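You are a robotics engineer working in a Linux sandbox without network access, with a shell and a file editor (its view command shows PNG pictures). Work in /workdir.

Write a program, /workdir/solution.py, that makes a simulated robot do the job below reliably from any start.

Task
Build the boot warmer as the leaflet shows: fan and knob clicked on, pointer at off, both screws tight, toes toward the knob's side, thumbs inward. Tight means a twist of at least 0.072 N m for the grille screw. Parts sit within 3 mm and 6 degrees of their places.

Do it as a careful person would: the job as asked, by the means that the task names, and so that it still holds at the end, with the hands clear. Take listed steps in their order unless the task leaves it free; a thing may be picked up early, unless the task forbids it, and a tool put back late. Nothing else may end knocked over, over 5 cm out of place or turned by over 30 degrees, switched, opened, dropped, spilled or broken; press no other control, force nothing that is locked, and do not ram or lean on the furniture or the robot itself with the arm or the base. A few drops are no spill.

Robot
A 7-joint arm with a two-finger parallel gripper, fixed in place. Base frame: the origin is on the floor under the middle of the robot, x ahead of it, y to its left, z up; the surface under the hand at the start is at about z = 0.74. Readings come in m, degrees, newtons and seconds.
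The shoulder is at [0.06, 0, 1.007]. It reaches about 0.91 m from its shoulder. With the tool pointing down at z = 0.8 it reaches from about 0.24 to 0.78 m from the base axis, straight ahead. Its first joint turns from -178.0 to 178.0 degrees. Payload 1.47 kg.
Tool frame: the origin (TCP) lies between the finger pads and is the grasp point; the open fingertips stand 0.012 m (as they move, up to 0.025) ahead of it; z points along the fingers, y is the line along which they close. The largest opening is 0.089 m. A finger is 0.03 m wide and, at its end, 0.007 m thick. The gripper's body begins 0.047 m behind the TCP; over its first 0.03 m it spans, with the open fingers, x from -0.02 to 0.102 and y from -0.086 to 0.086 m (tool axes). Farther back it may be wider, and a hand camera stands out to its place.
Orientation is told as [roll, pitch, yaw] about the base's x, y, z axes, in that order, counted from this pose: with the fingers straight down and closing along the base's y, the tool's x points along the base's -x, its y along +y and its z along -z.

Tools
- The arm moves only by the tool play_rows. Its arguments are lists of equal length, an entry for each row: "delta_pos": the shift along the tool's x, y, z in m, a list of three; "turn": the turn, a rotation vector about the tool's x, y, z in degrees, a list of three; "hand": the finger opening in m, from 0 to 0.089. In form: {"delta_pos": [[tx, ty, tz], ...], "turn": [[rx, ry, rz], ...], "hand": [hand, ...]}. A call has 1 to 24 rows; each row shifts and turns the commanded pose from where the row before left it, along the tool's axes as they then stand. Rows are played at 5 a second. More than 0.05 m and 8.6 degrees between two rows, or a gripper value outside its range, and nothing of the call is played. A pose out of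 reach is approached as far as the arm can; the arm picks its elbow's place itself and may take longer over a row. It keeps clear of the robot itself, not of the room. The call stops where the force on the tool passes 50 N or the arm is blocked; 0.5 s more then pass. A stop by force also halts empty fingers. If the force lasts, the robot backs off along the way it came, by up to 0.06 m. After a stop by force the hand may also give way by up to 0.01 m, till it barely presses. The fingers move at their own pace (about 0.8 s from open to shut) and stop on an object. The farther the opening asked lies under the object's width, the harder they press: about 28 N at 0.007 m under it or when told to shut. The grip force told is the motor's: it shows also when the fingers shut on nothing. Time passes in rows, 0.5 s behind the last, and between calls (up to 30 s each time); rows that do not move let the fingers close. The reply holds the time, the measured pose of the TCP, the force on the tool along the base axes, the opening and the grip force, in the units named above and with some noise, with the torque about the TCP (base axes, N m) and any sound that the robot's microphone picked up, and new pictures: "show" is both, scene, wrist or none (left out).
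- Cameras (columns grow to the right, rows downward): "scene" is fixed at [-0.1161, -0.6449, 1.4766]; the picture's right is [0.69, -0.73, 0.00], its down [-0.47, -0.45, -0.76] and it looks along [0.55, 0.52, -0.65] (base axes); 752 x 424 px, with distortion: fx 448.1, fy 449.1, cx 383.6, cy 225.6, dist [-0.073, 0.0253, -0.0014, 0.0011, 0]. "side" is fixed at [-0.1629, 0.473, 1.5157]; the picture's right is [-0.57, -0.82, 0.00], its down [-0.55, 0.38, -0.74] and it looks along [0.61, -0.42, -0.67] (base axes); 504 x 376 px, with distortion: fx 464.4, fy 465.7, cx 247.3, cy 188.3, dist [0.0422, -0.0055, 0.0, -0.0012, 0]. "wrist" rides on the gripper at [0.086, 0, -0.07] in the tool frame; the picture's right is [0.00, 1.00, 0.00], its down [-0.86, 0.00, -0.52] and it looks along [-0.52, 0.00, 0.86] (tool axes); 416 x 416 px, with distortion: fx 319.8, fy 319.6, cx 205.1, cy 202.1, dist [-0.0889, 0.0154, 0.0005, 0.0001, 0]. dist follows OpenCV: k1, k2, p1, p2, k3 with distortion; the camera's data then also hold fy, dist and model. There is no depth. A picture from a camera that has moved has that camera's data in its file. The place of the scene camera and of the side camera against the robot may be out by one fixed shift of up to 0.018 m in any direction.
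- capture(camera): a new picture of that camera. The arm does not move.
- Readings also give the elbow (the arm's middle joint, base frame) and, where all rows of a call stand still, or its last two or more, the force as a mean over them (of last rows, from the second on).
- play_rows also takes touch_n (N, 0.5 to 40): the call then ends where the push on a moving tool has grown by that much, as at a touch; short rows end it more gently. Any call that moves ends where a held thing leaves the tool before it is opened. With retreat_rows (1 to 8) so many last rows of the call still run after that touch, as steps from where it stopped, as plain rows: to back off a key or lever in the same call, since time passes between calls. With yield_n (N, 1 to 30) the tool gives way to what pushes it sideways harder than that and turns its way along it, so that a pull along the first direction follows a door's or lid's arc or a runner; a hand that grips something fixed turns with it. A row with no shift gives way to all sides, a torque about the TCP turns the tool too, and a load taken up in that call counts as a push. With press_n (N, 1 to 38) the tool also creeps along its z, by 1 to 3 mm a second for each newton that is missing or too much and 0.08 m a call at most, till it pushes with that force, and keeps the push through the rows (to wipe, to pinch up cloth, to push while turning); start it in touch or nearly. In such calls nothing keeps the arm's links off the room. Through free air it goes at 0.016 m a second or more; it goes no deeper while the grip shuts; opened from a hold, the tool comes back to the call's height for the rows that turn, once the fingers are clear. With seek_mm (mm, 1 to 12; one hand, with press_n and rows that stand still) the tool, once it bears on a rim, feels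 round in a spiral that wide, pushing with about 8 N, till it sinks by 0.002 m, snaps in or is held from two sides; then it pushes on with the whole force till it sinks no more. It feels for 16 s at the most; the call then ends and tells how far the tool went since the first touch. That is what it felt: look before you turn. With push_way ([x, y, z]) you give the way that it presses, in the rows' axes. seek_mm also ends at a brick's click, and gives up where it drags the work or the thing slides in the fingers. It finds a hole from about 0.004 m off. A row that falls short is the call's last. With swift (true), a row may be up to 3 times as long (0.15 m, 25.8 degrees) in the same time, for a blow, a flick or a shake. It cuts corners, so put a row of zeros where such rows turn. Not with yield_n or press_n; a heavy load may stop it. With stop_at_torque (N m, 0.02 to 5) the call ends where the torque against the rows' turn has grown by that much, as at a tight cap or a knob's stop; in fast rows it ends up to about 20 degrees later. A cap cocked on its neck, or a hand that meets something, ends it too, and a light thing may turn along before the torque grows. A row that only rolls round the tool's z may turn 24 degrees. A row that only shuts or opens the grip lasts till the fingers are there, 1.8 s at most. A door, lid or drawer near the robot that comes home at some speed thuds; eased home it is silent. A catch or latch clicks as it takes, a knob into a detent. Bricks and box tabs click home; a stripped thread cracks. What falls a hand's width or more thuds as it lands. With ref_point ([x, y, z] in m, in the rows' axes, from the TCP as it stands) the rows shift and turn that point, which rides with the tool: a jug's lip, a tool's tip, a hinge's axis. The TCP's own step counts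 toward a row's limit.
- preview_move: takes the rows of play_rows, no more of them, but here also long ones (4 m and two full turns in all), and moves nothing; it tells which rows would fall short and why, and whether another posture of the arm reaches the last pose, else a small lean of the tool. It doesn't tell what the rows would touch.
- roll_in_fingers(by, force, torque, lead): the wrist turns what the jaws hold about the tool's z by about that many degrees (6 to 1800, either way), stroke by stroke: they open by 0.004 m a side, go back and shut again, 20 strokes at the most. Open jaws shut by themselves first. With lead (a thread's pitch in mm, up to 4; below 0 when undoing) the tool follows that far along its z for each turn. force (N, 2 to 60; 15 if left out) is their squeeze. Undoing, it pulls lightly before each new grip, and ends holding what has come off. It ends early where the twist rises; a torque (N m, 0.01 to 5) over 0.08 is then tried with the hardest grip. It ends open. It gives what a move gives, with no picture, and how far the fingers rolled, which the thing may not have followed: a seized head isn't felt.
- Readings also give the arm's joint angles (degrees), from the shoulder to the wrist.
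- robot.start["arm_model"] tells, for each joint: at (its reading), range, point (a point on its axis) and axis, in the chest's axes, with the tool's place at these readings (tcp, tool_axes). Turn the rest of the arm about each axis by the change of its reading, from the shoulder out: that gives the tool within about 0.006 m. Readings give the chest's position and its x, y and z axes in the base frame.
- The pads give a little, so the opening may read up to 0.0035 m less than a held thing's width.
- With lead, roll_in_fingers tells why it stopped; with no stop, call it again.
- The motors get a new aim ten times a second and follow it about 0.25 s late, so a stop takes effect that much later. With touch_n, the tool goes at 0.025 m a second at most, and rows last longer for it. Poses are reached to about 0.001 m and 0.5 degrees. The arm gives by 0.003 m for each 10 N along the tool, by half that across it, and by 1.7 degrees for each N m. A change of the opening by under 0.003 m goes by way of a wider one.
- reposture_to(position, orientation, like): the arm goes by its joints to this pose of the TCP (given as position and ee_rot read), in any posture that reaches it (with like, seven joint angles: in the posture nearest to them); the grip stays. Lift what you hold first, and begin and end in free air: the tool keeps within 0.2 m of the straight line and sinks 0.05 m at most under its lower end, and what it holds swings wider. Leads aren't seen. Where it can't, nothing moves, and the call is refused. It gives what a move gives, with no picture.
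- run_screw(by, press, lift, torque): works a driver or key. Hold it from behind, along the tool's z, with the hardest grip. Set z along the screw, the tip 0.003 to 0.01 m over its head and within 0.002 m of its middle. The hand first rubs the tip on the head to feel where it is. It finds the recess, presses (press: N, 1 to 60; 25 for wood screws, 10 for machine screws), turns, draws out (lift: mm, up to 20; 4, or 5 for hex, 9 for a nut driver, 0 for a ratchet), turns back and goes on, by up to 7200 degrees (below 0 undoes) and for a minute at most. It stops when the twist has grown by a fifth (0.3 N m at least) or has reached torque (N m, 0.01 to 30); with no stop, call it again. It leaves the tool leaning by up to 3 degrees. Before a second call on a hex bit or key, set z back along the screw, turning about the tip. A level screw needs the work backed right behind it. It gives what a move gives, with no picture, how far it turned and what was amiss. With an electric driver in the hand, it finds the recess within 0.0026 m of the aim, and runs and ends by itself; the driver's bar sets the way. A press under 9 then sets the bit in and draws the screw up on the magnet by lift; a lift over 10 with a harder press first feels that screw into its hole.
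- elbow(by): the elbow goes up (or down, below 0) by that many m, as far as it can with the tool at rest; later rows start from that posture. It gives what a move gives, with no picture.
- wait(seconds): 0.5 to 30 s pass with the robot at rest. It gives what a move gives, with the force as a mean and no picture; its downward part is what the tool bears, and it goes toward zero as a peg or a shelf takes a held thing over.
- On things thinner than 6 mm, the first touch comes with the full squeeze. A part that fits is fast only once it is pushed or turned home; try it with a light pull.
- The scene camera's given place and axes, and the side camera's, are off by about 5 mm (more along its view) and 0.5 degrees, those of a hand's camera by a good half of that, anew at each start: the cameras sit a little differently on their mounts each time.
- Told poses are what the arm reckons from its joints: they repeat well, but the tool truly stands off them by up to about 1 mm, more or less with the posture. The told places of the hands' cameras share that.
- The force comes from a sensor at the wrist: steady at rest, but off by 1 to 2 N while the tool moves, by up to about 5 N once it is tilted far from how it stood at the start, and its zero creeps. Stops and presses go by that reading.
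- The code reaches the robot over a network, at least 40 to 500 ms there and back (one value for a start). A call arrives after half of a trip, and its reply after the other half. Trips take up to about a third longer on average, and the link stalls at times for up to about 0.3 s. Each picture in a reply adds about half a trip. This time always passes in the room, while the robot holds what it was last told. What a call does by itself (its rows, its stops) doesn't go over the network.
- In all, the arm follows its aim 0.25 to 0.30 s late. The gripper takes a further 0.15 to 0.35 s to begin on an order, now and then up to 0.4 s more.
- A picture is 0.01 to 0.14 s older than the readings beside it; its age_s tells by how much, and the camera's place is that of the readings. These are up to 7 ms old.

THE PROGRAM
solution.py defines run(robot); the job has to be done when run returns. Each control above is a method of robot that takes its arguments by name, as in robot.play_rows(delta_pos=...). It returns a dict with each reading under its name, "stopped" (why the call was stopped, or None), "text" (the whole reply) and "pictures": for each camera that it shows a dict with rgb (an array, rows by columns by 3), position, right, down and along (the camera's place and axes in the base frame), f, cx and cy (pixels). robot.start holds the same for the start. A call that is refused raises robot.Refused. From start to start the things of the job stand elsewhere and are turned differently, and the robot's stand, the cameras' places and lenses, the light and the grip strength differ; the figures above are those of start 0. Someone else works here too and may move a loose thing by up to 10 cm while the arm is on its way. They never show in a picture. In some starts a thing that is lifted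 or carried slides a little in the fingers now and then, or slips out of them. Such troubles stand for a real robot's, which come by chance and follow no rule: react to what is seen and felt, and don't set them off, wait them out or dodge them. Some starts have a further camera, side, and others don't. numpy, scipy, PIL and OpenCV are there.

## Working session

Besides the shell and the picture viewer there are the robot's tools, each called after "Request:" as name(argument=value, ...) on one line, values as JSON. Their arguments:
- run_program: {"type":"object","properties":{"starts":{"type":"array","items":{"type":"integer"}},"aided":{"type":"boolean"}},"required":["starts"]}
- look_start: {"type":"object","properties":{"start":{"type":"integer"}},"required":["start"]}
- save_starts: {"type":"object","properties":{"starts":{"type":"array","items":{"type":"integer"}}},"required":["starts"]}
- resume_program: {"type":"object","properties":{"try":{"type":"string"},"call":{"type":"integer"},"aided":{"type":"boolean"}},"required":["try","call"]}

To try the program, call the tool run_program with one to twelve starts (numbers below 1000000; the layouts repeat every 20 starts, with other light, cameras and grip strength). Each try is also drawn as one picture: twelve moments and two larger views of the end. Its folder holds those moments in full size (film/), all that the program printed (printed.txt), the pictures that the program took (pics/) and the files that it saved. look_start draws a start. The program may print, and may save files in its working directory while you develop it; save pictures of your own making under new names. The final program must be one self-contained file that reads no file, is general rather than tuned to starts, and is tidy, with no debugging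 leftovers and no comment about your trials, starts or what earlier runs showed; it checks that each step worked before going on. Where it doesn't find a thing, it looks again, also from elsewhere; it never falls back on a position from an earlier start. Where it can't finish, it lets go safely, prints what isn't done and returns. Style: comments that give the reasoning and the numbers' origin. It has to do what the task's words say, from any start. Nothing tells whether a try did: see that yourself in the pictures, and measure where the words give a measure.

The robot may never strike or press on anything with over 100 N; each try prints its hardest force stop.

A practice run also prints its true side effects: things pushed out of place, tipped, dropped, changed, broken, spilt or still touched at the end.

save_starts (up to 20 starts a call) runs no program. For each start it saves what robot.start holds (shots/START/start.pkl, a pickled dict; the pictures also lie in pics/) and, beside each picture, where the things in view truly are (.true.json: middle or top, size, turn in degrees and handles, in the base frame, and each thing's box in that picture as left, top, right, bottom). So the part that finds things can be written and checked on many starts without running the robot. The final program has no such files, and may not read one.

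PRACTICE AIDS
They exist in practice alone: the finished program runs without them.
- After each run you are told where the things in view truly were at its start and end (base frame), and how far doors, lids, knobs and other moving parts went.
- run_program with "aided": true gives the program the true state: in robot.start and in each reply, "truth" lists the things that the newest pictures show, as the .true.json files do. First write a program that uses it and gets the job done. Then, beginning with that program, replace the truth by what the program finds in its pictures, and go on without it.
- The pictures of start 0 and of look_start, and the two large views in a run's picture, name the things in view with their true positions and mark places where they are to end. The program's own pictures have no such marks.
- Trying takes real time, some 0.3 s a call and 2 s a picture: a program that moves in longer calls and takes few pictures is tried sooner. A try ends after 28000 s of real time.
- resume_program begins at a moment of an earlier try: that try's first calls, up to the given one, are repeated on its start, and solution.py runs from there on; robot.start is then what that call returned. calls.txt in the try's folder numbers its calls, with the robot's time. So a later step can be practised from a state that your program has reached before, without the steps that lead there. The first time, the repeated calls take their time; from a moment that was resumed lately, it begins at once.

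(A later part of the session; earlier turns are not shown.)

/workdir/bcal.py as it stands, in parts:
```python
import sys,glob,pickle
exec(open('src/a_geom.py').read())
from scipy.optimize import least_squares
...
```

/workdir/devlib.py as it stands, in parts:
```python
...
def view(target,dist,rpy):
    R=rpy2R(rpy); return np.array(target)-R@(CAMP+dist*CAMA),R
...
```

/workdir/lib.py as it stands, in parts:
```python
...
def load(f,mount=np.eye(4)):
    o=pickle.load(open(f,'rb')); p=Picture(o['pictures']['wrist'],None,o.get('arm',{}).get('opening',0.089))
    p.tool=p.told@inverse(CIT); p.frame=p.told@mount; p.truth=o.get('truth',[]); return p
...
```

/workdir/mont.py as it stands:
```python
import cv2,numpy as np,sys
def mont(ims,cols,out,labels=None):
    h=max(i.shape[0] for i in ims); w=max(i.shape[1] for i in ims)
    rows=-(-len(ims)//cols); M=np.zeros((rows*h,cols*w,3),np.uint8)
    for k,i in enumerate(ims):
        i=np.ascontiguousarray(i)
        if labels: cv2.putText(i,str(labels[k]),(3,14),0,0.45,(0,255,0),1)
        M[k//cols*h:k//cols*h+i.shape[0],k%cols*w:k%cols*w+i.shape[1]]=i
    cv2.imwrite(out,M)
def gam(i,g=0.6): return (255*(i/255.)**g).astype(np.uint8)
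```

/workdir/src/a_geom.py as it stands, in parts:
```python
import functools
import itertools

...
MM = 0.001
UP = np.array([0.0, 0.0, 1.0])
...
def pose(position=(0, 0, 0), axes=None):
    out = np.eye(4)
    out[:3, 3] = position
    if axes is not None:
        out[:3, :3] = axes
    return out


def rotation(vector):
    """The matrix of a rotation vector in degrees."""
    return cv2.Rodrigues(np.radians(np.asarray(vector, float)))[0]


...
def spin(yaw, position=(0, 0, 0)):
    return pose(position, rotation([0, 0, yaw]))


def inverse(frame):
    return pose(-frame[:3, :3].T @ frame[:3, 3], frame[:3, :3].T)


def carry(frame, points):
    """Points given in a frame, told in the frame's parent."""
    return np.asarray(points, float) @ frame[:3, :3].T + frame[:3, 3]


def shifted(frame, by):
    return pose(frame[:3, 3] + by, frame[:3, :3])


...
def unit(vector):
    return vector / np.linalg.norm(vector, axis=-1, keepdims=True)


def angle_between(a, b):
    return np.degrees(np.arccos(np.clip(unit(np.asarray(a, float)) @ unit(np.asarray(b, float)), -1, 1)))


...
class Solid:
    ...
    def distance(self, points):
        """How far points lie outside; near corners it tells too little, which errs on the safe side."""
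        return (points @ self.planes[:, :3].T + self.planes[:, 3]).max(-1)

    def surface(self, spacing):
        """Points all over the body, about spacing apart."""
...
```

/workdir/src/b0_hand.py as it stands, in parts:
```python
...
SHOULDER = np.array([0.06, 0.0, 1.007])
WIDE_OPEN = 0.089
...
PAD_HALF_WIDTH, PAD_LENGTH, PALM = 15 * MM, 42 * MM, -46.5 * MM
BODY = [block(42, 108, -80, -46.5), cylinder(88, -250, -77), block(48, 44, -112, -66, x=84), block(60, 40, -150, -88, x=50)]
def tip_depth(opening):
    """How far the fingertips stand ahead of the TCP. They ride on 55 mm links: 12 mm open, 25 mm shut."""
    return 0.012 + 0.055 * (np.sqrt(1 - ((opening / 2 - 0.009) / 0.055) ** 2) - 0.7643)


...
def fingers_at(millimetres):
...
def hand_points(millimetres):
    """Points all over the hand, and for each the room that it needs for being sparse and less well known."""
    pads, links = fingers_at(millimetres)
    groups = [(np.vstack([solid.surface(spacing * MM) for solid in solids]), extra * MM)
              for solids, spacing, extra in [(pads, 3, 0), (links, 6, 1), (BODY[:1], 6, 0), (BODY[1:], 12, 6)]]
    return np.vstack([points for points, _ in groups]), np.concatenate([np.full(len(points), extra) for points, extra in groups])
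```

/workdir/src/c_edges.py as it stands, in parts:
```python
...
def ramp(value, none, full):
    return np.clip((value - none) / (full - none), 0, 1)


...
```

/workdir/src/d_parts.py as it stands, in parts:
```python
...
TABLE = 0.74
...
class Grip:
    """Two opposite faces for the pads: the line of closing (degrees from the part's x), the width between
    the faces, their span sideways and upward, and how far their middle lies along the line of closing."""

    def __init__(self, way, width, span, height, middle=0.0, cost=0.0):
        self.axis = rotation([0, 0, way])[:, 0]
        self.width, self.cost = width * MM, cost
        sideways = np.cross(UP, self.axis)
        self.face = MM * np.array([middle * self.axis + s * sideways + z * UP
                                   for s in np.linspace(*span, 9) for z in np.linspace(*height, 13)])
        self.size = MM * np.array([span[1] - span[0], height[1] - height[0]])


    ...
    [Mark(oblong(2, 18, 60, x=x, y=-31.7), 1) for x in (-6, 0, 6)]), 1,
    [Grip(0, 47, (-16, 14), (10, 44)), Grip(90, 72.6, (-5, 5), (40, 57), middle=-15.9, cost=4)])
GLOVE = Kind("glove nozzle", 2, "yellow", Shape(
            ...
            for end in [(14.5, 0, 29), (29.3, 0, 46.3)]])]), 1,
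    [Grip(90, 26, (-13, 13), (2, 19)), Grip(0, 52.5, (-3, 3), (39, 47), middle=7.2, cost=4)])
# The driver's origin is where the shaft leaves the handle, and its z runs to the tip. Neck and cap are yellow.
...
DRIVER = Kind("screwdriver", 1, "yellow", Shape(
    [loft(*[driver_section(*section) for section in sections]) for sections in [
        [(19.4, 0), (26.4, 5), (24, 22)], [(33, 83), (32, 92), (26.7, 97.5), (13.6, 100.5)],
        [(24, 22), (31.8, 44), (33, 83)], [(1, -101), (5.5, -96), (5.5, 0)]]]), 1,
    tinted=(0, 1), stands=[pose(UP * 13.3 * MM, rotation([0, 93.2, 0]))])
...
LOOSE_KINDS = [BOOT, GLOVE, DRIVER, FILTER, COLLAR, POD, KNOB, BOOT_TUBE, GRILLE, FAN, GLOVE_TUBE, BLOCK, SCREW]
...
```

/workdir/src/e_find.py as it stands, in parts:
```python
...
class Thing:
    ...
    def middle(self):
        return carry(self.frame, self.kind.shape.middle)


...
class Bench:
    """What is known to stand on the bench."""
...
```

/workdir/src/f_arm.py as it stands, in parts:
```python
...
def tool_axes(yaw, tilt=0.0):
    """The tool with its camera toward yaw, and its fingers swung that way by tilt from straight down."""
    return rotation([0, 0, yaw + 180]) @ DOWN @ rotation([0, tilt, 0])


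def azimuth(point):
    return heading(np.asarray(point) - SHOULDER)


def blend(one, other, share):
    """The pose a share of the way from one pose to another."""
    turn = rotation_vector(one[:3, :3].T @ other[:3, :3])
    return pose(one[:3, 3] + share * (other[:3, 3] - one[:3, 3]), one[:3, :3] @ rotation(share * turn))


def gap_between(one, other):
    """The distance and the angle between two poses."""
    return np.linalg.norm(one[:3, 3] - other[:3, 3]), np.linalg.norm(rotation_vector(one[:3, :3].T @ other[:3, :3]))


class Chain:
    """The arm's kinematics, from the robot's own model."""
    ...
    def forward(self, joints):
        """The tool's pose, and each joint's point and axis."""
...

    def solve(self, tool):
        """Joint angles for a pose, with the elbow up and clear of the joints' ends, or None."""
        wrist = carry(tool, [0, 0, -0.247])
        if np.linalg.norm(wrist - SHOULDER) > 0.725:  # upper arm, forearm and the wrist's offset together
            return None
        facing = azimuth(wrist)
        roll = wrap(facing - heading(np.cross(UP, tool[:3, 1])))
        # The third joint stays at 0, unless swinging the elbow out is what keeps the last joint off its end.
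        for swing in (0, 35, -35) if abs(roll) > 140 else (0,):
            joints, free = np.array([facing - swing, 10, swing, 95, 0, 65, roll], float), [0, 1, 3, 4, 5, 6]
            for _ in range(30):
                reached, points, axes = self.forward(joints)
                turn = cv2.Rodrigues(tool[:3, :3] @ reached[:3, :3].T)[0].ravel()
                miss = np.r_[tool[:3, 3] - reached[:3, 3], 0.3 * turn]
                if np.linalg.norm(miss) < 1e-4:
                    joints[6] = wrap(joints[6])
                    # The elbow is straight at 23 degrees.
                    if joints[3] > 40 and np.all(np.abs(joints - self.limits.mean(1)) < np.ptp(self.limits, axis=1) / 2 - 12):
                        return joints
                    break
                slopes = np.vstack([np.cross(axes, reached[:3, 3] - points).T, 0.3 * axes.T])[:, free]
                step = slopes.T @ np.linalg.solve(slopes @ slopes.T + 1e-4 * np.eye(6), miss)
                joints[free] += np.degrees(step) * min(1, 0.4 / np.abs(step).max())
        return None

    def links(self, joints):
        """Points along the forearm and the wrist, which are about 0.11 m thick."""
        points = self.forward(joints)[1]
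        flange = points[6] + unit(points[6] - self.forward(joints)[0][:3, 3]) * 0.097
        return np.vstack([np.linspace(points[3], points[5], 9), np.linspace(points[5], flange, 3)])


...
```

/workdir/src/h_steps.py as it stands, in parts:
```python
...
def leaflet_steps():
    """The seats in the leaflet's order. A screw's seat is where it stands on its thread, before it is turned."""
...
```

```bash
cd /workdir && cat runs/025_start0/solution.py; for r in 021 022 023 024; do echo == $r; tail -n +4 runs/${r}_start0/solution.py | cut -c1-220; cut -c1-330 runs/${r}_start0/log.txt | tail -8; done
```

```text
import sys; sys.path.insert(0,'/workdir')
from drvlib import *
from devlib import *
def tr(robot,n,near):
    c=robot.capture(camera='wrist'); L=[t for t in c['truth'] if n in t['name']]
    if L: t=min(L,key=lambda t:np.linalg.norm(np.array(t['centre'][:2])-near[:2])); print('    TRUTH',t['name'],t['centre'],t['yaw'],t['tilt'],np.round((np.array(t['foot_top_z'])-0.795)*1000))
def rel(a,robot,k,n,w):
    a.go(hand=w,still=2); a.sync(); p=a.p.copy(); a.go(a.p+[0,0,0.07]); a.snap(k+'_done'); tr(robot,n,p)
def run(robot):
    a=mkarm(robot); a.hand=0.0; lg=0.05
    H=pickle.load(open('/workdir/runs/018_start0/H.pkl','rb'))
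    a.go(a.p+[0,0,0.05]); H=inhand(a,'b0',H,lg)
    hd=np.radians(92.1); d=np.array([np.cos(hd),np.sin(hd),0]); T=np.array([0.3126,-0.0011,0.741])+0.101*d; G=carry(H,[0,0,-lg]); L=0.151
    def at(tilt,slope,T):
        R=Y(92.1-180)@rodr([0,np.radians(tilt),0]); s=np.radians(slope)
        return T-L*(d*np.cos(s)-UP*np.sin(s))-R@G,R
    a.repost(*at(0,90,T+[0,0,0.1])); a.go(*at(45,45,T+[0,0,0.03])); a.go(*at(45,45,T+[0,0,-0.005]),touch_n=1.5); a.show('tip down')
    for k in range(1,11):
        a.go(*at(45*(1-k/10),45-38*k/10,T),still=1); a.show(f'back{k}')
    a.go(a.p+[0,0,-0.012],touch_n=3); a.show('down'); a.snap('b1')
    a.go(hand=0.05,still=2); a.sync(); a.go(a.p+[0,0,0.1]); a.snap('b2')
    # knob
    h=pick(a,'knob',(0.3430,-0.5157),0.006,190,0.032)
    put(a,'knob',0,-66,90,h,22,-3,touch=3)
    a.go(a.p+[0,0,-0.002],touch_n=8); foot(a,h,'knob push')
    a.go(a.p+[0,0,-0.008],touch_n=12); foot(a,h,'knob push')
    a.snap('knob_on'); rel(a,robot,'knob','knob',0.044)
    # pod
    h=pick(a,'pod',(0.397,0.4223),0.022,121.5+90,0.006)
    put(a,'pod',-92,51,180,h,8,-45,touch=3)
    a.go(a.p+[0,0,-0.003],touch_n=6); foot(a,h,'pod push')
    rel(a,robot,'pod','pod',0.012)
== 021
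def scr(robot):
    c=robot.capture(camera='wrist'); return [(t['yaw'],t['foot_top_z'][0],t['tilt'],t['centre']) for t in c['truth'] if 'screw' in t['name']][:1]
def run(robot):
    a=mkarm(robot); a.hand=0.0; lg=0.05; z=[0,0,0]
    a.go(a.p+[0,0,-0.003],still=2); a.show('press')
    for i in range(60):
        a.last=robot.play_rows(delta_pos=[z],turn=[[0,0,3]],hand=[0]); a.show(str(i)); print('     ',scr(robot))
        if 'heard' in a.last['text']: break
56 t 448.5 p [0.4837, -0.0511, 0.9757] [-0.2, -1.7, -38.5] F [0.5, 0.6, 6.3] T [0.03, -0.01, 0.17] op 0.0313 28.2 | []
      [(-146.0, 0.783, 0, [0.485, -0.05, 0.793])]
57 t 449.5 p [0.4846, -0.0517, 0.9756] [-0.2, -1.4, -41.6] F [-0.4, 0.3, 6.5] T [0.15, 0.0, 0.21] op 0.0308 27.7 | []
      [(-146.0, 0.783, 0, [0.485, -0.05, 0.793])]
58 t 450.5 p [0.4843, -0.0525, 0.9757] [0.0, -1.2, -44.6] F [-0.5, 1.1, 6.7] T [0.22, 0.01, 0.24] op 0.0299 27.4 | []
      [(-146.0, 0.783, 0, [0.485, -0.05, 0.793])]
59 t 451.5 p [0.485, -0.0519, 0.9758] [-0.1, -1.4, -47.5] F [-0.4, 0.8, 7.3] T [0.0, 0.04, 0.29] op 0.0297 27.8 | []
      [(-146.0, 0.783, 0, [0.485, -0.05, 0.793])]
== 022
def scr(robot):
    c=robot.capture(camera='wrist'); return [(t['yaw'],t['foot_top_z'][0],t['tilt'],t['centre']) for t in c['truth'] if 'screw' in t['name']][:1]
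def run(robot):
    a=mkarm(robot); a.hand=0.0
    print(scr(robot)); a.go(hand=0.013,still=1); a.sync(); a.go(a.p+[0,0,0.1]); a.go(hand=0.055)
    hd=np.radians(92.1); d=np.array([np.cos(hd),np.sin(hd),0]); lg=0.05
    G=np.array([0.3126,-0.0011,0])-lg*d; yaw=92.1-180
    p=np.r_[G[:2],0.746+tip(0.033)]
    a.hop(p+[0,0,0.05],Y(yaw),0.96); a.go(p,still=2,step=0.02)
    a.go(hand=0.0,still=2); a.show('shut')
    a.go(p+[0,0,0.22]); H=inhand(a,'d_up',guess(87,[0,0,0.0145],lg),lg)
    g=0.0145; L=lg+0.101
    def at(tilt,slope,T):
        R=Y(-90)@rodr([0,-np.radians(tilt),0]); s=np.radians(slope)
        return T-L*np.array([0,np.cos(s),-np.sin(s)])-g*R[:,2],R
    T=Bp(-106,51,-14)
    a.go(*at(47,50.2,T+np.array([0,-0.04,0.06])))
    a.go(*at(47,50.2,T),touch_n=3); a.show('in')
    T=Bp(-110,51,-14)
    for k in range(1,11):
        a.go(*at(47*(1-k/10),50.2+39.8*k/10,T),still=2); a.show(f'arc{k}'); H=inhand(a,f'd_arc{k}',guess(min(87,alpha(H)-(8.7 if k>1 else 0)),carry(H,[0,0,-lg]),lg),lg)
        if alpha(H)<9: break
    p,R=at(0,90,T); p=p+R[:,0]*(-carry(H,[0,0,-lg])[0]-0.001); p[1]=Bp(-109.5,0)[1]-carry(H,[0,0,-lg])[0]-0.002
    a.go(p,R,still=2); H=inhand(a,'d_fin',guess(0,carry(H,[0,0,-lg]),lg),lg)
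    a.go(a.p+[0,-0.012,0],still=2); a.show('off')
    a.go(a.p+[0,0,0.06],still=2);  H=inhand(a,'d_free',H,lg)
    t=carry(H,[0,0,0.101]); t[1]=-0.0004; R=Y(220); z=[0,0,0]
    a.go(Bp(0,-29,40)-R@t,R,still=2); H=inhand(a,'d_over',H,lg)
    a.go(Bp(0,-29,14)-R@t,R,still=2); H=inhand(a,'d_near',H,lg)
    a.go(a.p+[0,0,-0.014],touch_n=4); a.show('touch'); a.go(a.p+[0,0,-0.003],still=2); a.show('press')
    for i in range(40):
        a.last=robot.play_rows(delta_pos=[z],turn=[[0,0,3]],hand=[0],ref_point=t.tolist()); a.show(str(i)); print('     ',scr(robot))
        if a.last['torque'][2]>0.4: break
10 t 485.2 p [0.4843, -0.0507, 0.9771] [0.0, -0.2, -172.3] F [0.4, 0.9, 3.4] T [0.2, 0.06, 0.33] op 0.0315 27.8 | []
      [(-77.0, 0.783, 0, [0.485, -0.05, 0.793])]
11 t 486.2 p [0.4829, -0.051, 0.9772] [0.0, 0.3, -175.4] F [0.0, 1.0, 2.4] T [0.14, -0.07, 0.36] op 0.0315 27.6 | []
      [(-80.0, 0.783, 0, [0.485, -0.05, 0.793])]
12 t 487.2 p [0.4839, -0.052, 0.9772] [-0.3, 0.0, -178.3] F [-0.7, 1.1, 3.5] T [0.21, -0.01, 0.39] op 0.0315 27.9 | []
      [(-82.0, 0.783, 0, [0.485, -0.05, 0.793])]
13 t 488.2 p [0.4838, -0.0513, 0.9771] [0.0, 0.0, 178.9] F [-0.7, 1.0, 3.5] T [0.27, -0.01, 0.41] op 0.0315 28.2 | []
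      [(-85.0, 0.783, 0, [0.485, -0.05, 0.793])]
== 023
    o=robot.play_rows(delta_pos=[z]*6,turn=[z]*6,hand=[0]*6)
    o=robot.wait(seconds=20)
    print('GRIP',o['gripper_force'],o['opening'],time.time())
== 024
    c=robot.capture(camera='wrist'); return [t['yaw'] for t in c['truth'] if 'screw' in t['name']][0]
def run(robot):
    a=mkarm(robot); off=0.011; z=[0,0,0]
    P0=a.p+a.R[:,0]*off; print(P0,scr(robot))
    def at(y): R=Y(y); return P0-R[:,0]*off,R
    for s in range(5):
        a.go(hand=0.0125,still=1); a.sync()
        a.go(*at(205),ang=8,still=1); a.go(hand=0.001,still=1); L=[]
        for i in range(12):
            a.last=o=robot.play_rows(delta_pos=[z],turn=[[0,0,4]],hand=[0.001],ref_point=[off,0,0])
            L.append(f"{scr(robot):.0f}:{twist(a,off):.2f}/{o['torque'][2]:.2f}/{o['opening']*1000:.1f}")
        print(*L); a.sync()
[ 0.4846612  -0.05086617  0.8240616 ] -23.0
-27:0.02/0.04/8.7 -31:0.03/0.05/8.7 -35:0.03/0.05/8.7 -39:0.03/0.05/8.7 -43:0.03/0.06/8.7 -47:0.04/0.06/8.7 -51:0.05/0.07/8.7 -54:0.05/0.07/8.7 -56:0.05/0.07/8.7 -57:0.03/0.05/8.7 -58:0.03/0.06/8.7 -58:0.01/0.04/8.7
-59:0.03/0.01/8.7 -59:0.03/0.01/8.7 -59:0.02/0.01/8.7 -59:-0.01/-0.02/8.7 -59:0.04/0.02/8.7 -59:0.04/0.03/8.7 -59:0.04/0.03/8.7 -60:0.07/0.06/8.7 -60:0.08/0.08/8.7 -60:0.07/0.07/8.7 -60:-0.00/0.00/8.7 -60:0.00/0.00/8.7
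-60:0.04/0.03/8.7 -60:0.02/0.02/8.7 -60:0.03/0.03/8.7 -60:0.02/0.03/8.7 -60:0.03/0.04/8.7 -61:0.05/0.05/8.7 -61:0.06/0.06/8.7 -62:0.11/0.11/8.7 -62:0.04/0.04/8.7 -62:0.05/0.05/8.7 -62:-0.00/-0.01/8.7 -62:0.04/0.04/8.7
-62:0.05/0.04/8.7 -63:0.03/0.02/8.7 -63:0.05/0.05/8.7 -63:0.03/0.01/8.7 -63:-0.00/-0.02/8.7 -63:0.05/0.03/8.7 -63:0.07/0.04/8.7 -63:0.09/0.07/8.7 -63:0.06/0.04/8.7 -64:0.06/0.05/8.7 -64:0.06/0.04/8.7 -64:0.02/0.00/8.7
-64:0.03/0.02/8.7 -64:0.03/0.02/8.7 -64:0.03/0.02/8.7 -64:-0.01/-0.02/8.7 -64:0.00/-0.01/8.7 -64:0.01/0.00/8.7 -64:0.05/0.03/8.7 -64:0.07/0.06/8.7 -64:0.10/0.09/8.7 -65:0.06/0.05/8.7 -65:0.04/0.03/8.7 -65:0.03/0.01/8.7cut: runs/023_start0/log.txt: No such file or directory
```

```bash
cd /workdir && cat > src/g_plan.py <<'E'
# ---------------------------------------------------------------- room, grasps and paths

FAR = 0.03  # more room than this makes no difference
SQUEEZE = 9 * MM  # asked this far under a thing's width, the fingers press their hardest


class Space:
    """The bench top and some things as obstacles."""

    def __init__(self, things):
        solids = [(solid, thing.frame) for thing in things for solid in thing.kind.body.solids]
        self.planes = [solid.planes @ inverse(frame) for solid, frame in solids]
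        corners = [carry(frame, solid.corners) for solid, frame in solids]
        self.low, self.high = np.array([c.min(0) for c in corners]), np.array([c.max(0) for c in corners])

    def room(self, points, extra=0.0):
        """The least room that points have, when each needs some extra."""
        least, columns = min(FAR, points[:, 2].min() - extra - TABLE), np.ascontiguousarray(points.T)
        margin = max(least, 0) + extra
        for index in np.flatnonzero(np.all((self.low - margin < columns.max(1)) & (self.high + margin > columns.min(1)), 1)):
            near = np.all((columns > self.low[index, :, None] - margin) & (columns < self.high[index, :, None] + margin), 0)
            if near.any():
                planes = self.planes[index]
                least = min(least, (planes[:, :3] @ columns[:, near] + planes[:, 3:]).max(0).min() - extra)
        return least

    def hand_room(self, tool, opening):
        return min(self.room(carry(tool, points), extra) for points, extra in hand_points(round(opening / MM)))


class Grasp:
    """A way to hold a thing: hold is the thing's pose in the tool frame."""

    def __init__(self, width, hold, cost):
        self.width, self.hold, self.cost = width, hold, cost
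        self.gap = 6 * MM  # between each pad and the thing as the hand comes down

    def tool(self, frame):
        return frame @ inverse(self.hold)

    @property
    def opening(self):
        return min(self.width + 2 * self.gap, WIDE_OPEN)


def grasps(kind, frame, floor, firm):
    """Families of grasps on a thing where it rests, the best first. A family shares the tool's direction.

    floor is the least height over the thing's foot that the fingers may come to, or None.
    """
    families = []
    sideways, deep = (grid.ravel() for grid in np.meshgrid(np.arange(-12, 12.1, 1.5) * MM, np.arange(-51, 51.1, 1.5) * MM))
    for grip, side in itertools.product(kind.grips, (1, -1)):
        closing = side * frame[:3, :3] @ grip.axis
        if abs(closing[2]) > 0.35 or (firm and not grip.firm):
            continue
        steepest = unit(-UP + closing * closing[2])
        centre, tip = grip.face.mean(0), tip_depth(grip.width)
        for tilt in (0, 15, -15, 25, -25, 35, -35, 45, -45, 55, -55):
            axes = frame[:3, :3].T @ np.stack([np.cross(closing, steepest), closing, steepest], 1) @ rotation([0, tilt, 0])
            face, skin = (grip.face - centre) @ axes, (kind.shape.skin - centre) @ axes
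            # Each choice sets the middle of the fingertips' ends sideways and deep from the middle of the face.
            ends = np.stack([sideways, 0 * deep, deep], 1)
            corners = np.array([[x, y * (grip.width / 2 + 0.013), 0] for x in (-PAD_HALF_WIDTH, PAD_HALF_WIDTH) for y in (-1, 1)])
            lowest = centre + (ends[:, None] + corners) @ axes.T
            clearance = carry(frame, lowest)[..., 2].min(1) - carry(frame, kind.shape.corners)[:, 2].min()
            usable = (clearance > 2.4 * MM) & (lowest[..., 2].min(1) > (-1 if floor is None else floor))
            ends, clearance = ends[usable], clearance[usable]
            across, short = face[:, 0] - ends[:, :1], ends[:, 2:] - face[:, 2]
            touched = (np.abs(across) < PAD_HALF_WIDTH - MM) & (short > 0) & (short < PAD_LENGTH - 4 * MM)
            full = min(1, 2 * PAD_HALF_WIDTH / grip.size[0]) * min(1, 0.036 / grip.size[1])
            cover = np.minimum(touched.mean(1) / full, 1)
            ends, clearance, touched, cover = (values[cover > 0.25] for values in (ends, clearance, touched, cover))
            patch = centre + (touched @ face / touched.sum(1, keepdims=True)) @ axes.T
            # Best is much of the pads on the faces, over the thing's axis, low down, and with the tool upright.
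            cost = (grip.cost + abs(tilt) / 12 + 4 * (1 - cover) + np.linalg.norm((patch - centre)[:, :2], axis=1) / 0.005
                    + np.abs(ends[:, 0]) / 0.02 + patch[:, 2] / 0.05 + 0.15 * np.maximum(ends[:, 2] - face[:, 2].max(), 0) / MM
                    + ramp(clearance, 5 * MM, 2 * MM))
            proud = skin[np.abs(skin[:, 1]) > grip.width / 2 + 1.2 * MM]
            family, kept = [], np.full((1, 3), np.inf)
            for index in np.argsort(cost):
                end = ends[index]
                # Whatever stands out beyond the faces must miss the fingers, and everything must miss the palm.
                if np.abs(kept - end).sum(1).min() > (2 + len(family) / 4) * MM \
                        and not np.any((np.abs(proud[:, 0] - end[0]) < PAD_HALF_WIDTH + 2 * MM) & (proud[:, 2] < end[2] + 2 * MM)) \
                        and not np.any((skin[:, 0] > end[0] - 0.025) & (end[2] - skin[:, 2] > tip - PALM - 4 * MM)):
                    kept = np.vstack([kept, end])
                    family.append(Grasp(grip.width, inverse(pose(centre + axes @ (end - tip * UP), axes)), cost[index]))
                    if len(family) == 16:
                        break
            families += [family] if family else []
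    return sorted(families, key=lambda family: family[0].cost)


def backed(tool, by):
    return tool @ pose(-by * UP)


def raised(tool, by):
    return shifted(tool, by * UP)


def tilt_of(tool):
    return angle_between(tool[:3, 2], -UP)


# A way to take a thing to a goal. It is let go short of the goal by so much; skew is how far the hand is turned
# from square to the thing, which the closing fingers then turn to themselves.
Transfer = collections.namedtuple("Transfer", "cost thing grasp goal short skew", defaults=(None, None, None, 0.0, 0.0))
NO_WAY = Transfer(np.inf)
LOOK = 0.085  # the last look at a thing is from this far behind the grasp


class Planner:
    """Chooses grasps and paths that keep the hand, the arm and what it holds clear of the things on the bench."""

    def __init__(self, chain, bench):
        self.chain, self.bench = chain, bench

    def reach_cost(self, tools, space):
        """How awkward the arm is in a run of poses; infinite if it cannot take them in one posture, or has no room."""
        solved = []
        for tool in tools:
            joints = self.chain.solve(tool, solved[-1] if solved else None)
            if joints is None or space.room(self.chain.links(joints), 0.06) < 0.005:
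                return np.inf
            solved.append(joints)
        return max(map(strain, solved)) if np.ptp(solved, axis=0).max() < 70 else np.inf

    @staticmethod
    def pick_room(grasp, frame, space, spare=0.0):
        """The hand's room on its way in and up. Sets the grasp's gap to share the room between both sides of the fingers."""
        tool, best = grasp.tool(frame), (-np.inf, 0)
        for gap in np.array([6, 4.5, 3]) * MM + spare:
            least = space.hand_room(tool, min(grasp.width + 2 * gap, WIDE_OPEN))
            if least > best[0] + 0.5 * MM:
                best = (least, gap)
            if least > 2.3 * MM or least < -2 * MM:
                break
        least, grasp.gap = best
        for way in [backed(tool, by) for by in (0.015, 0.035, 0.06, LOOK)] + [raised(tool, by) for by in (0.02, 0.05)]:
            if least > 0:
                least = min(least, space.hand_room(way, grasp.opening))
        return least

    @staticmethod
    def lowest(grasp, goal, slack, space):
        """How far above a goal a held thing must be let go for the hand to have room, and that room."""
        tool, opening, short = grasp.tool(goal), grasp.width + 6 * MM, 0.0
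        while (least := space.hand_room(raised(tool, short), opening)) < 1.2 * MM and short + 1.2 * MM - least < slack:
            short += max(1.5 * MM - least, MM)
        for by in (0.02, 0.045, 0.08):
            if least > 0:
                least = min(least, space.hand_room(raised(tool, short + by), opening))
        return short, least

    def transfer(self, thing, goals, slack=0.0, floor=None, firm=True, ignore=(), skew=0.0, best=NO_WAY):
        """The best way to take a thing to one of the goals, if it beats the best so far."""
        space, frame = Space(self.bench.all(but=(thing, *ignore))), turned(thing, skew)
        for family in grasps(thing.kind, frame, floor, firm):
            # No way is free of all faults, so what could be better by less than a sixth is not worked out.
            if family[0].cost >= 0.85 * best.cost:
                break
            tool = family[0].tool(frame)
            ends = [(goal, family[0].tool(goal)) for goal in goals]
            ends = [(goal, end, tilt_of(end) / 15 + abs(skew) / 5) for goal, end in ends if tilt_of(end) < 56]
            ends = [entry for entry in ends if family[0].cost + entry[2] < 0.85 * best.cost]
            pick_cost = self.reach_cost([tool, backed(tool, LOOK), raised(tool, 0.05)], space) if ends else np.inf
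            for goal, end, cost in ends if pick_cost < np.inf else ():
                if family[0].cost + cost + pick_cost >= 0.85 * best.cost or space.hand_room(raised(end, slack), 0) < -0.025:
                    continue
                cost += pick_cost + self.reach_cost([end, raised(end, 0.1)], space)
                for grasp in family:
                    if grasp.cost + cost >= 0.85 * best.cost:
                        break
                    short, place_room = self.lowest(grasp, goal, slack, space)
                    if place_room > MM and (least := self.pick_room(grasp, frame, space, 0.4 * MM * abs(skew))) > 1.5 * MM:
                        total = (grasp.cost + cost + short / 0.02 + ramp(place_room, 2.4 * MM, MM)
                                 + 2 * ramp(least, 2.4 * MM, 1.5 * MM) + ramp(grasp.gap, 6 * MM, 3 * MM))
                        if total < best.cost:
                            best = Transfer(total, thing, grasp, goal, short, skew)
        return best

    def to_seat(self, thing, seat, ignore=(), best=NO_WAY):
        return self.transfer(thing, seat.goals(self.bench.base.frame), seat.slack, seat.floor, ignore=ignore, best=best)

    def free_spots(self, thing, keep_free):
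        """Places in easy reach where the bench was seen bare and there is most room, the best first."""
        cells = CHART[::2, ::2][cv2.erode(np.uint8(self.bench.bare), np.ones((9, 9), np.uint8))[::2, ::2] > 0]
        points = np.c_[cells, np.full(len(cells), TABLE + 5 * MM)]
        reach = np.linalg.norm(cells - SHOULDER[:2], axis=1)
        points, reach = points[(reach > 0.3) & (reach < 0.7)], reach[(reach > 0.3) & (reach < 0.7)]
        clear = np.min([other.kind.body.distance(carry(inverse(other.frame), points))
                        for other in self.bench.all(but=[thing]) + keep_free] + [-self.bench.top.distance(points)], 0)
        merit, spots = np.minimum(clear, 0.09) - 0.15 * np.abs(reach - 0.48) - 0.02 * np.linalg.norm(points - thing.middle, axis=1), []
        for index in np.argsort(-merit):
            if clear[index] > thing.kind.shape.radius / 2 + 0.025 and all(np.linalg.norm(points[index] - spot) > 0.07 for spot in spots):
                spots.append(points[index])
                if len(spots) == 3:
                    break
        return spots

    def set_down(self, thing, rest, spot, yaw):
        """A thing's pose when it lies in one of its rests at a spot."""
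        frame = spin(yaw, [0, 0, TABLE]) @ rest
        return shifted(frame, (spot - carry(frame, thing.kind.shape.middle)) * [1, 1, 0])

    def to_bench(self, thing, keep_free, onward=None):
        """A way to a free spot. onward(stand-in) tells what it would cost to go on from there."""
        for spot in self.free_spots(thing, keep_free):
            for rests in (thing.kind.stands, thing.kind.falls):
                goals = [self.set_down(thing, rest, spot, azimuth(spot) + yaw) for rest in rests for yaw in range(0, 360, 30)]
                for skew in (0, 12, -12, 24, -24):
                    left = list(goals)
                    while left and (way := self.transfer(thing, left, firm=False, skew=skew)).grasp:
                        if onward is None or onward(Thing(thing.kind, way.goal)) < np.inf:
                            return way
                        left = [goal for goal in left if goal is not way.goal]
        return NO_WAY

    def has_room(self, space, tool, joints, opening, load, margin):
        """Whether hand, arm and load (points in the tool frame, or None) keep a margin from everything."""
        return (space.hand_room(tool, opening) > margin and (load is None or space.room(carry(tool, load)) > margin)
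                and (joints is None or space.room(self.chain.links(joints), 0.06) > 0))

    def line_is_free(self, space, start, end, opening, load):
        """Whether a straight move away from a tight place has room; the farther on, the more it needs."""
        length, angle = gap_between(start, end)
        return all(self.has_room(space, blend(start, end, share), None, opening, load, min(share * length - 0.02, MM))
                   for share in np.linspace(0, 1, 2 + int(length / 0.015 + angle / 6))[1:])

    def aloft(self, tool, opening, load, joints=None):
        """Poses above a pose, with their joint angles, that can be reached from it in a straight line; the nearest first.

        In them the hand and its load are above the tallest loose part, wherever that may have been put meanwhile.
        """
        space, own = Space(self.bench.all()), self.chain.solve(tool) if joints is None else joints
        points = np.vstack([points for points, _ in hand_points(round(opening / MM))] + ([] if load is None else [load]))
        needed = max(TABLE + 0.13 - carry(tool, points)[:, 2].min(), 0)
        inward = unit((SHOULDER - tool[:3, 3]) * [1, 1, 0])
        for rise in needed + np.array([0, 0.05, 0.1, 0.17]):
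            # Backing along the fingers keeps the place in the camera's view.
            ways = [backed(tool, -rise / tool[2, 2])] if load is None and tilt_of(tool) < 47 else []
            for above in ways + [shifted(tool, rise * UP + pull * inward) for pull in (0, 0.03, 0.07, 0.12, 0.2)]:
                solved = self.chain.solve(above, own)
                if solved is not None and (own is None or np.abs(solved - own).max() < 80) \
                        and self.has_room(space, above, solved, opening, load, 0.016) \
                        and self.line_is_free(space, tool, above, opening, load):
                    yield above, solved
                    break

    def routes(self, joints, goal, opening, load):
        """Lists of (pose, joints) that lead by the joints to above a goal: straight over, or by poses near the robot."""
        space, start = Space(self.bench.all()), self.chain.forward(joints)[0]

        def is_free(stops):
            angles = [joints] + [stop[1] for stop in stops]
            between = [one + share * (other - one) for one, other in zip(angles, angles[1:])
                       for share in np.linspace(0, 1, 3 + int(np.abs(other - one).max() / 4))[1:-1]]
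            return all(self.has_room(space, self.chain.forward(at)[0], at, opening, load, 0.012) for at in between)

        def near_robot(facing):
            via = pose(SHOULDER + spin(facing)[:3, 0] * 0.42 + 0.1 * UP, tool_axes(facing))
            return via, self.chain.solve(via)

        first, last, ends = azimuth(start[:3, 3]), azimuth(goal[:3, 3]), []
        for end in self.aloft(goal, opening, load):
            ends.append(end)
            if is_free([end]):
                yield [end]
        for vias in ([near_robot((first + last) / 2)], [near_robot(first), near_robot(last)]):
            yield from (vias + [end] for end in ends if is_free(vias + [end]))


def turned(thing, by):
    """A thing's pose, turned about the upright through its middle."""
    return spin(by, thing.middle) @ pose(-thing.middle) @ thing.frame
E
python3 - <<'E'
import re
def sub(f,a,b):
    s=open(f).read(); assert a in s,(f,a); open(f,'w').write(s.replace(a,b))
sub('src/a_geom.py','import functools\n','import collections\nimport functools\n')
sub('src/b0_hand.py','''    """Points all over the hand, and for each the room that it needs for being sparse and less well known."""
    pads, links = fingers_at(millimetres)
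    groups = [(np.vstack([solid.surface(spacing * MM) for solid in solids]), extra * MM)
              for solids, spacing, extra in [(pads, 3, 0), (links, 6, 1), (BODY[:1], 6, 0), (BODY[1:], 12, 6)]]
    return np.vstack([points for points, _ in groups]), np.concatenate([np.full(len(points), extra) for points, extra in groups])
''','''    """Groups of points all over the hand, each with the room that it needs for being sparse and less well known."""
    pads, links = fingers_at(millimetres)
    return [(np.vstack([solid.surface(spacing * MM) for solid in solids]), extra * MM)
            for solids, spacing, extra in [(pads, 3.5, 0), (links, 6, 1), (BODY[:1], 6, 0), (BODY[1:], 12, 6)]]
''')
sub('src/d_parts.py','''middle=0.0, cost=0.0):
        self.axis = rotation([0, 0, way])[:, 0]
        self.width, self.cost = width * MM, cost''','''middle=0.0, cost=0.0, firm=True):
        self.axis = rotation([0, 0, way])[:, 0]
        self.width, self.cost, self.firm = width * MM, cost, firm''')
sub('src/d_parts.py','middle=-15.9, cost=4)','middle=-15.9, cost=4, firm=False)')
sub('src/d_parts.py','middle=7.2, cost=4)','middle=7.2, cost=4, firm=False)')
sub('src/d_parts.py','''lies along the line of closing."""''','''lies along the line of closing.
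    Faces that are not firm are rounded; they serve to move a part on the bench, but not to fit it."""''')
sub('src/f_arm.py','''    def solve(self, tool):
        """Joint angles for a pose, with the elbow up and clear of the joints' ends, or None."""''','''    def solve(self, tool, like=None):
        """Joint angles for a pose, with the elbow up and clear of the joints' ends, or None; near like, if given."""''')
sub('src/f_arm.py','''        for swing in (0, 35, -35) if abs(roll) > 140 else (0,):
            joints, free = np.array([facing - swing, 10, swing, 95, 0, 65, roll], float), [0, 1, 3, 4, 5, 6]
''','''        seeds = [] if like is None else [like.copy()]
        seeds += [np.array([facing - swing, 10, swing, 95, 0, 65, roll], float)
                  for swing in ((0, 30, -30, 60, -60) if abs(roll) > 140 else (0,))]
        free = [0, 1, 3, 4, 5, 6]
        for joints in seeds:
''')
sub('src/f_arm.py','''        points = self.forward(joints)[1]
        flange = points[6] + unit(points[6] - self.forward(joints)[0][:3, 3]) * 0.097
''','''        tool, points, _ = self.forward(joints)
        flange = carry(tool, [0, 0, -0.247])
''')
E
cat > t3.py <<'E'
from lib import *
import os
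def setup(s):
    M,B,Lf=pickle.load(open(f'runs/029_start{s}/cal.p','rb'))
    S=[load(f,M) for f in sorted(glob.glob(f'runs/029_start{s}/[sb]*.pkl'))]
    b=Bench(B,Lf,S)
    b.things=[Thing(next(k for k in LOOSE_KINDS if k.name==n),F) for n,F in pickle.load(open(f'runs/029_start{s}/things.p','rb'))]
    ch=Chain(pickle.load(open(f'shots/{s}/start.pkl','rb'))); return b,ch,Planner(ch,b)
def show(w,ch):
    g=w.grasp; T=inverse(g.hold); t=w.thing; r=np.linalg.norm((t.frame[:3,3]-SHOULDER)[:2])
    return f'{t.kind.name} r {r:.2f} cost {w.cost:.1f} w {g.width*1e3:.0f} gap {g.gap*1e3:.1f} tilt {tilt_of(g.tool(t.frame)):.0f}/{tilt_of(g.tool(w.goal)):.0f} skew {w.skew} tips {(carry(T,[0,0,tip_depth(g.width)])*1e3).round(1)} short {w.short*1e3:.0f} q7 {ch.solve(g.tool(turned(t,w.skew)))[6]:.0f} {ch.solve(g.tool(w.goal))[6]:.0f}'
if __name__=='__main__':
  for s in map(int,sys.argv[1:]):
    b,ch,P=setup(s); B=b.base.frame; print('start',s, 'driver',[np.round(carry(inverse(B),carry(d.frame,[[0,0,-.1],[0,0,.1]]))[:,:2]*1000).tolist() for d in b.of(DRIVER)])
    for seat in leaflet_steps():
        t0=time.time(); w=NO_WAY; c=[t for t in b.of(seat.kind) if not t.fitted]
        for t in c: w=P.to_seat(t,seat,best=w)
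        if w.grasp is None:
            t=c[0]; w=P.to_bench(t,[],lambda x:P.to_seat(x,seat,ignore=[t]).cost)
            print('  stage',w.grasp and show(w,ch),f't {time.time()-t0:.1f}')
            if w.grasp: t.frame=w.goal; w=P.to_seat(t,seat)
        if w.grasp:
            g=w.grasp;t=w.thing; t1=time.time(); load_=carry(g.hold,seat.kind.shape.skin); a=raised(g.tool(t.frame),0.03); b.things.remove(t)
            up=next(P.aloft(a,g.width,load_),None)
            rt=up and next(P.routes(up[1],raised(g.tool(w.goal),seat.depth+.012),g.width,load_),None); b.things.append(t)
            print('  ',show(w,ch),f't {t1-t0:.1f} {time.time()-t1:.1f}',rt and len(rt))
        t.frame=seat.goals(B)[0]; t.fitted=True
E
python3 t3.py 11 15
```

```text
start 11 driver [[[113.0, -172.0], [-81.0, -126.0]]]
   fan wheel r 0.53 cost 1.0 w 16 gap 6.0 tilt 0/0 skew 0.0 tips [ 0.  0. 13.] short 0 q7 -95 -17 t 0.7 0.1 1
   filter pad r 0.63 cost 3.0 w 58 gap 6.0 tilt 0/0 skew 0.0 tips [-0.  -0.   9.5] short 0 q7 -126 -17 t 0.2 0.1 1
   grille r 0.84 cost 12.5 w 36 gap 6.0 tilt 45/45 skew 0.0 tips [11.7  0.  23.8] short 0 q7 -66 127 t 0.4 0.1 1
   screw r 0.51 cost 0.8 w 9 gap 6.0 tilt 0/0 skew 0.0 tips [-0.  -7.5 15.8] short 0 q7 -75 -18 t 1.9 0.1 1
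   screw r 0.69 cost 1.7 w 9 gap 6.0 tilt 0/0 skew 0.0 tips [ 3.  -5.2 15.8] short 0 q7 65 -15 t 1.2 0.0 1
   knob r 0.65 cost 1.2 w 32 gap 6.0 tilt 0/0 skew 0.0 tips [-0.  -0.   5.5] short 0 q7 106 -49 t 0.5 0.1 1
   scent pod r 0.31 cost 2.0 w 6 gap 6.0 tilt 0/0 skew 0.0 tips [ 0. -0. 21.] short 12 q7 -48 -7 t 0.8 0.1 1
   scent pod r 0.31 cost 2.0 w 6 gap 6.0 tilt 0/0 skew 0.0 tips [-0. -0. 21.] short 12 q7 -95 -24 t 0.3 0.0 1
   boot tube r 0.53 cost 1.7 w 30 gap 6.0 tilt 0/0 skew 0.0 tips [-0.  0. 46.] short 0 q7 16 83 t 0.9 0.1 1
   boot tube r 0.47 cost 1.3 w 40 gap 6.0 tilt 0/0 skew 0.0 tips [ 0. -0. 46.] short 0 q7 -60 -24 t 0.3 0.1 1
   drip collar r 0.55 cost 3.6 w 50 gap 6.0 tilt 0/0 skew 0.0 tips [ 0. -0.  3.] short 20 q7 42 83 t 0.7 0.1 1
   drip collar r 0.55 cost 3.6 w 50 gap 6.0 tilt 0/0 skew 0.0 tips [ 0. -0.  3.] short 20 q7 30 66 t 0.4 0.0 1
   boot nozzle r 0.44 cost 1.6 w 47 gap 6.0 tilt 0/0 skew 0.0 tips [-0. -1.  9.] short 0 q7 13 -7 t 0.4 0.1 1
   boot nozzle r 0.63 cost 2.4 w 47 gap 6.0 tilt 0/0 skew 0.0 tips [-0. -1.  9.] short 0 q7 -1 156 t 0.1 0.1 1
   glove tube r 0.54 cost 7.3 w 25 gap 6.0 tilt 25/25 skew 0.0 tips [ 0.  -7.3 31. ] short 0 q7 -74 144 t 2.0 0.1 1
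   glove tube r 0.41 cost 4.2 w 25 gap 6.0 tilt 15/15 skew 0.0 tips [ 0.  -1.2 28.2] short 0 q7 -59 137 t 0.4 0.3 1
   glove nozzle r 0.75 cost 9.4 w 26 gap 6.0 tilt 25/25 skew 0.0 tips [ 8.1  0.  10. ] short 0 q7 -58 -126 t 0.3 0.1 1
   glove nozzle r 0.74 cost 11.1 w 26 gap 6.0 tilt 35/35 skew 0.0 tips [-8.2 -0.  14.4] short 0 q7 -99 111 t 0.1 0.1 1
start 15 driver [[[147.0, -162.0], [-52.0, -142.0]]]
   fan wheel r 0.68 cost 1.1 w 16 gap 6.0 tilt 0/0 skew 0.0 tips [ 0.  0. 13.] short 0 q7 32 85 t 0.6 0.1 1
   filter pad r 0.49 cost 2.7 w 58 gap 6.0 tilt 0/0 skew 0.0 tips [-0.  -0.   9.5] short 0 q7 -36 85 t 0.2 0.0 1
   grille r 0.48 cost 1.7 w 8 gap 6.0 tilt 0/0 skew 0.0 tips [-0.  -0.  15.5] short 0 q7 -27 -5 t 0.4 0.1 1
   screw r 0.67 cost 0.8 w 9 gap 6.0 tilt 0/0 skew 0.0 tips [ 0.   7.5 15.8] short 0 q7 62 -6 t 2.5 0.1 1
   screw r 0.63 cost 1.0 w 9 gap 6.0 tilt 0/0 skew 0.0 tips [ 0.  -6.  15.8] short 0 q7 41 -5 t 1.7 0.0 1
   knob r 0.71 cost 4.5 w 32 gap 6.0 tilt 15/15 skew 0.0 tips [-0.  12.8  8.8] short 0 q7 -15 -11 t 0.4 0.0 1
   scent pod r 0.57 cost 2.0 w 6 gap 6.0 tilt 0/0 skew 0.0 tips [-0. -0. 21.] short 12 q7 -39 5 t 0.5 0.0 1
   scent pod r 0.44 cost 2.0 w 6 gap 6.0 tilt 0/0 skew 0.0 tips [-0. -0. 21.] short 12 q7 65 -14 t 0.2 0.0 1
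   boot tube r 0.66 cost 1.3 w 40 gap 6.0 tilt 0/0 skew 0.0 tips [ 0.  -0.  44.5] short 0 q7 33 5 t 0.6 0.0 1
   boot tube r 0.55 cost 1.3 w 40 gap 6.0 tilt 0/0 skew 0.0 tips [-0.  -0.  44.5] short 0 q7 -77 -14 t 0.3 0.1 1
   drip collar r 0.72 cost 7.9 w 58 gap 6.0 tilt 15/15 skew 0.0 tips [-0.  -4.3  7.2] short 19 q7 -6 8 t 0.2 0.0 1
  stage drip collar r 0.82 cost 15.8 w 58 gap 10.8 tilt 25/25 skew -12 tips [-0.   8.   8.9] short 0 q7 156 -66 t 0.6
   drip collar r 0.48 cost 3.6 w 50 gap 6.0 tilt 0/0 skew 0.0 tips [ 0. -0.  3.] short 20 q7 -30 76 t 0.9 0.0 1
   boot nozzle r 0.49 cost 1.6 w 47 gap 6.0 tilt 0/0 skew 0.0 tips [ 0. -1.  9.] short 0 q7 -85 5 t 0.2 0.0 1
   boot nozzle r 0.35 cost 2.1 w 47 gap 6.0 tilt 0/0 skew 0.0 tips [ 0. -1.  9.] short 0 q7 -136 -14 t 0.1 0.1 1
   glove tube r 0.57 cost 8.2 w 25 gap 6.0 tilt 25/25 skew 0.0 tips [-0.   1.6 43.2] short 0 q7 -108 24 t 1.6 0.1 1
   glove tube r 0.59 cost 7.5 w 19 gap 6.0 tilt 25/25 skew 0.0 tips [ 2.5  0.  37.9] short 0 q7 -56 48 t 0.9 0.1 3
   glove nozzle r 0.41 cost 9.3 w 26 gap 6.0 tilt 25/25 skew 0.0 tips [-6.1 -0.   9.3] short 0 q7 14 -55 t 0.3 0.1 1
   glove nozzle r 0.77 cost 11.2 w 26 gap 6.0 tilt 35/35 skew 0.0 tips [ 8.2 -0.  14.4] short 0 q7 91 44 t 0.1 0.0 1
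```

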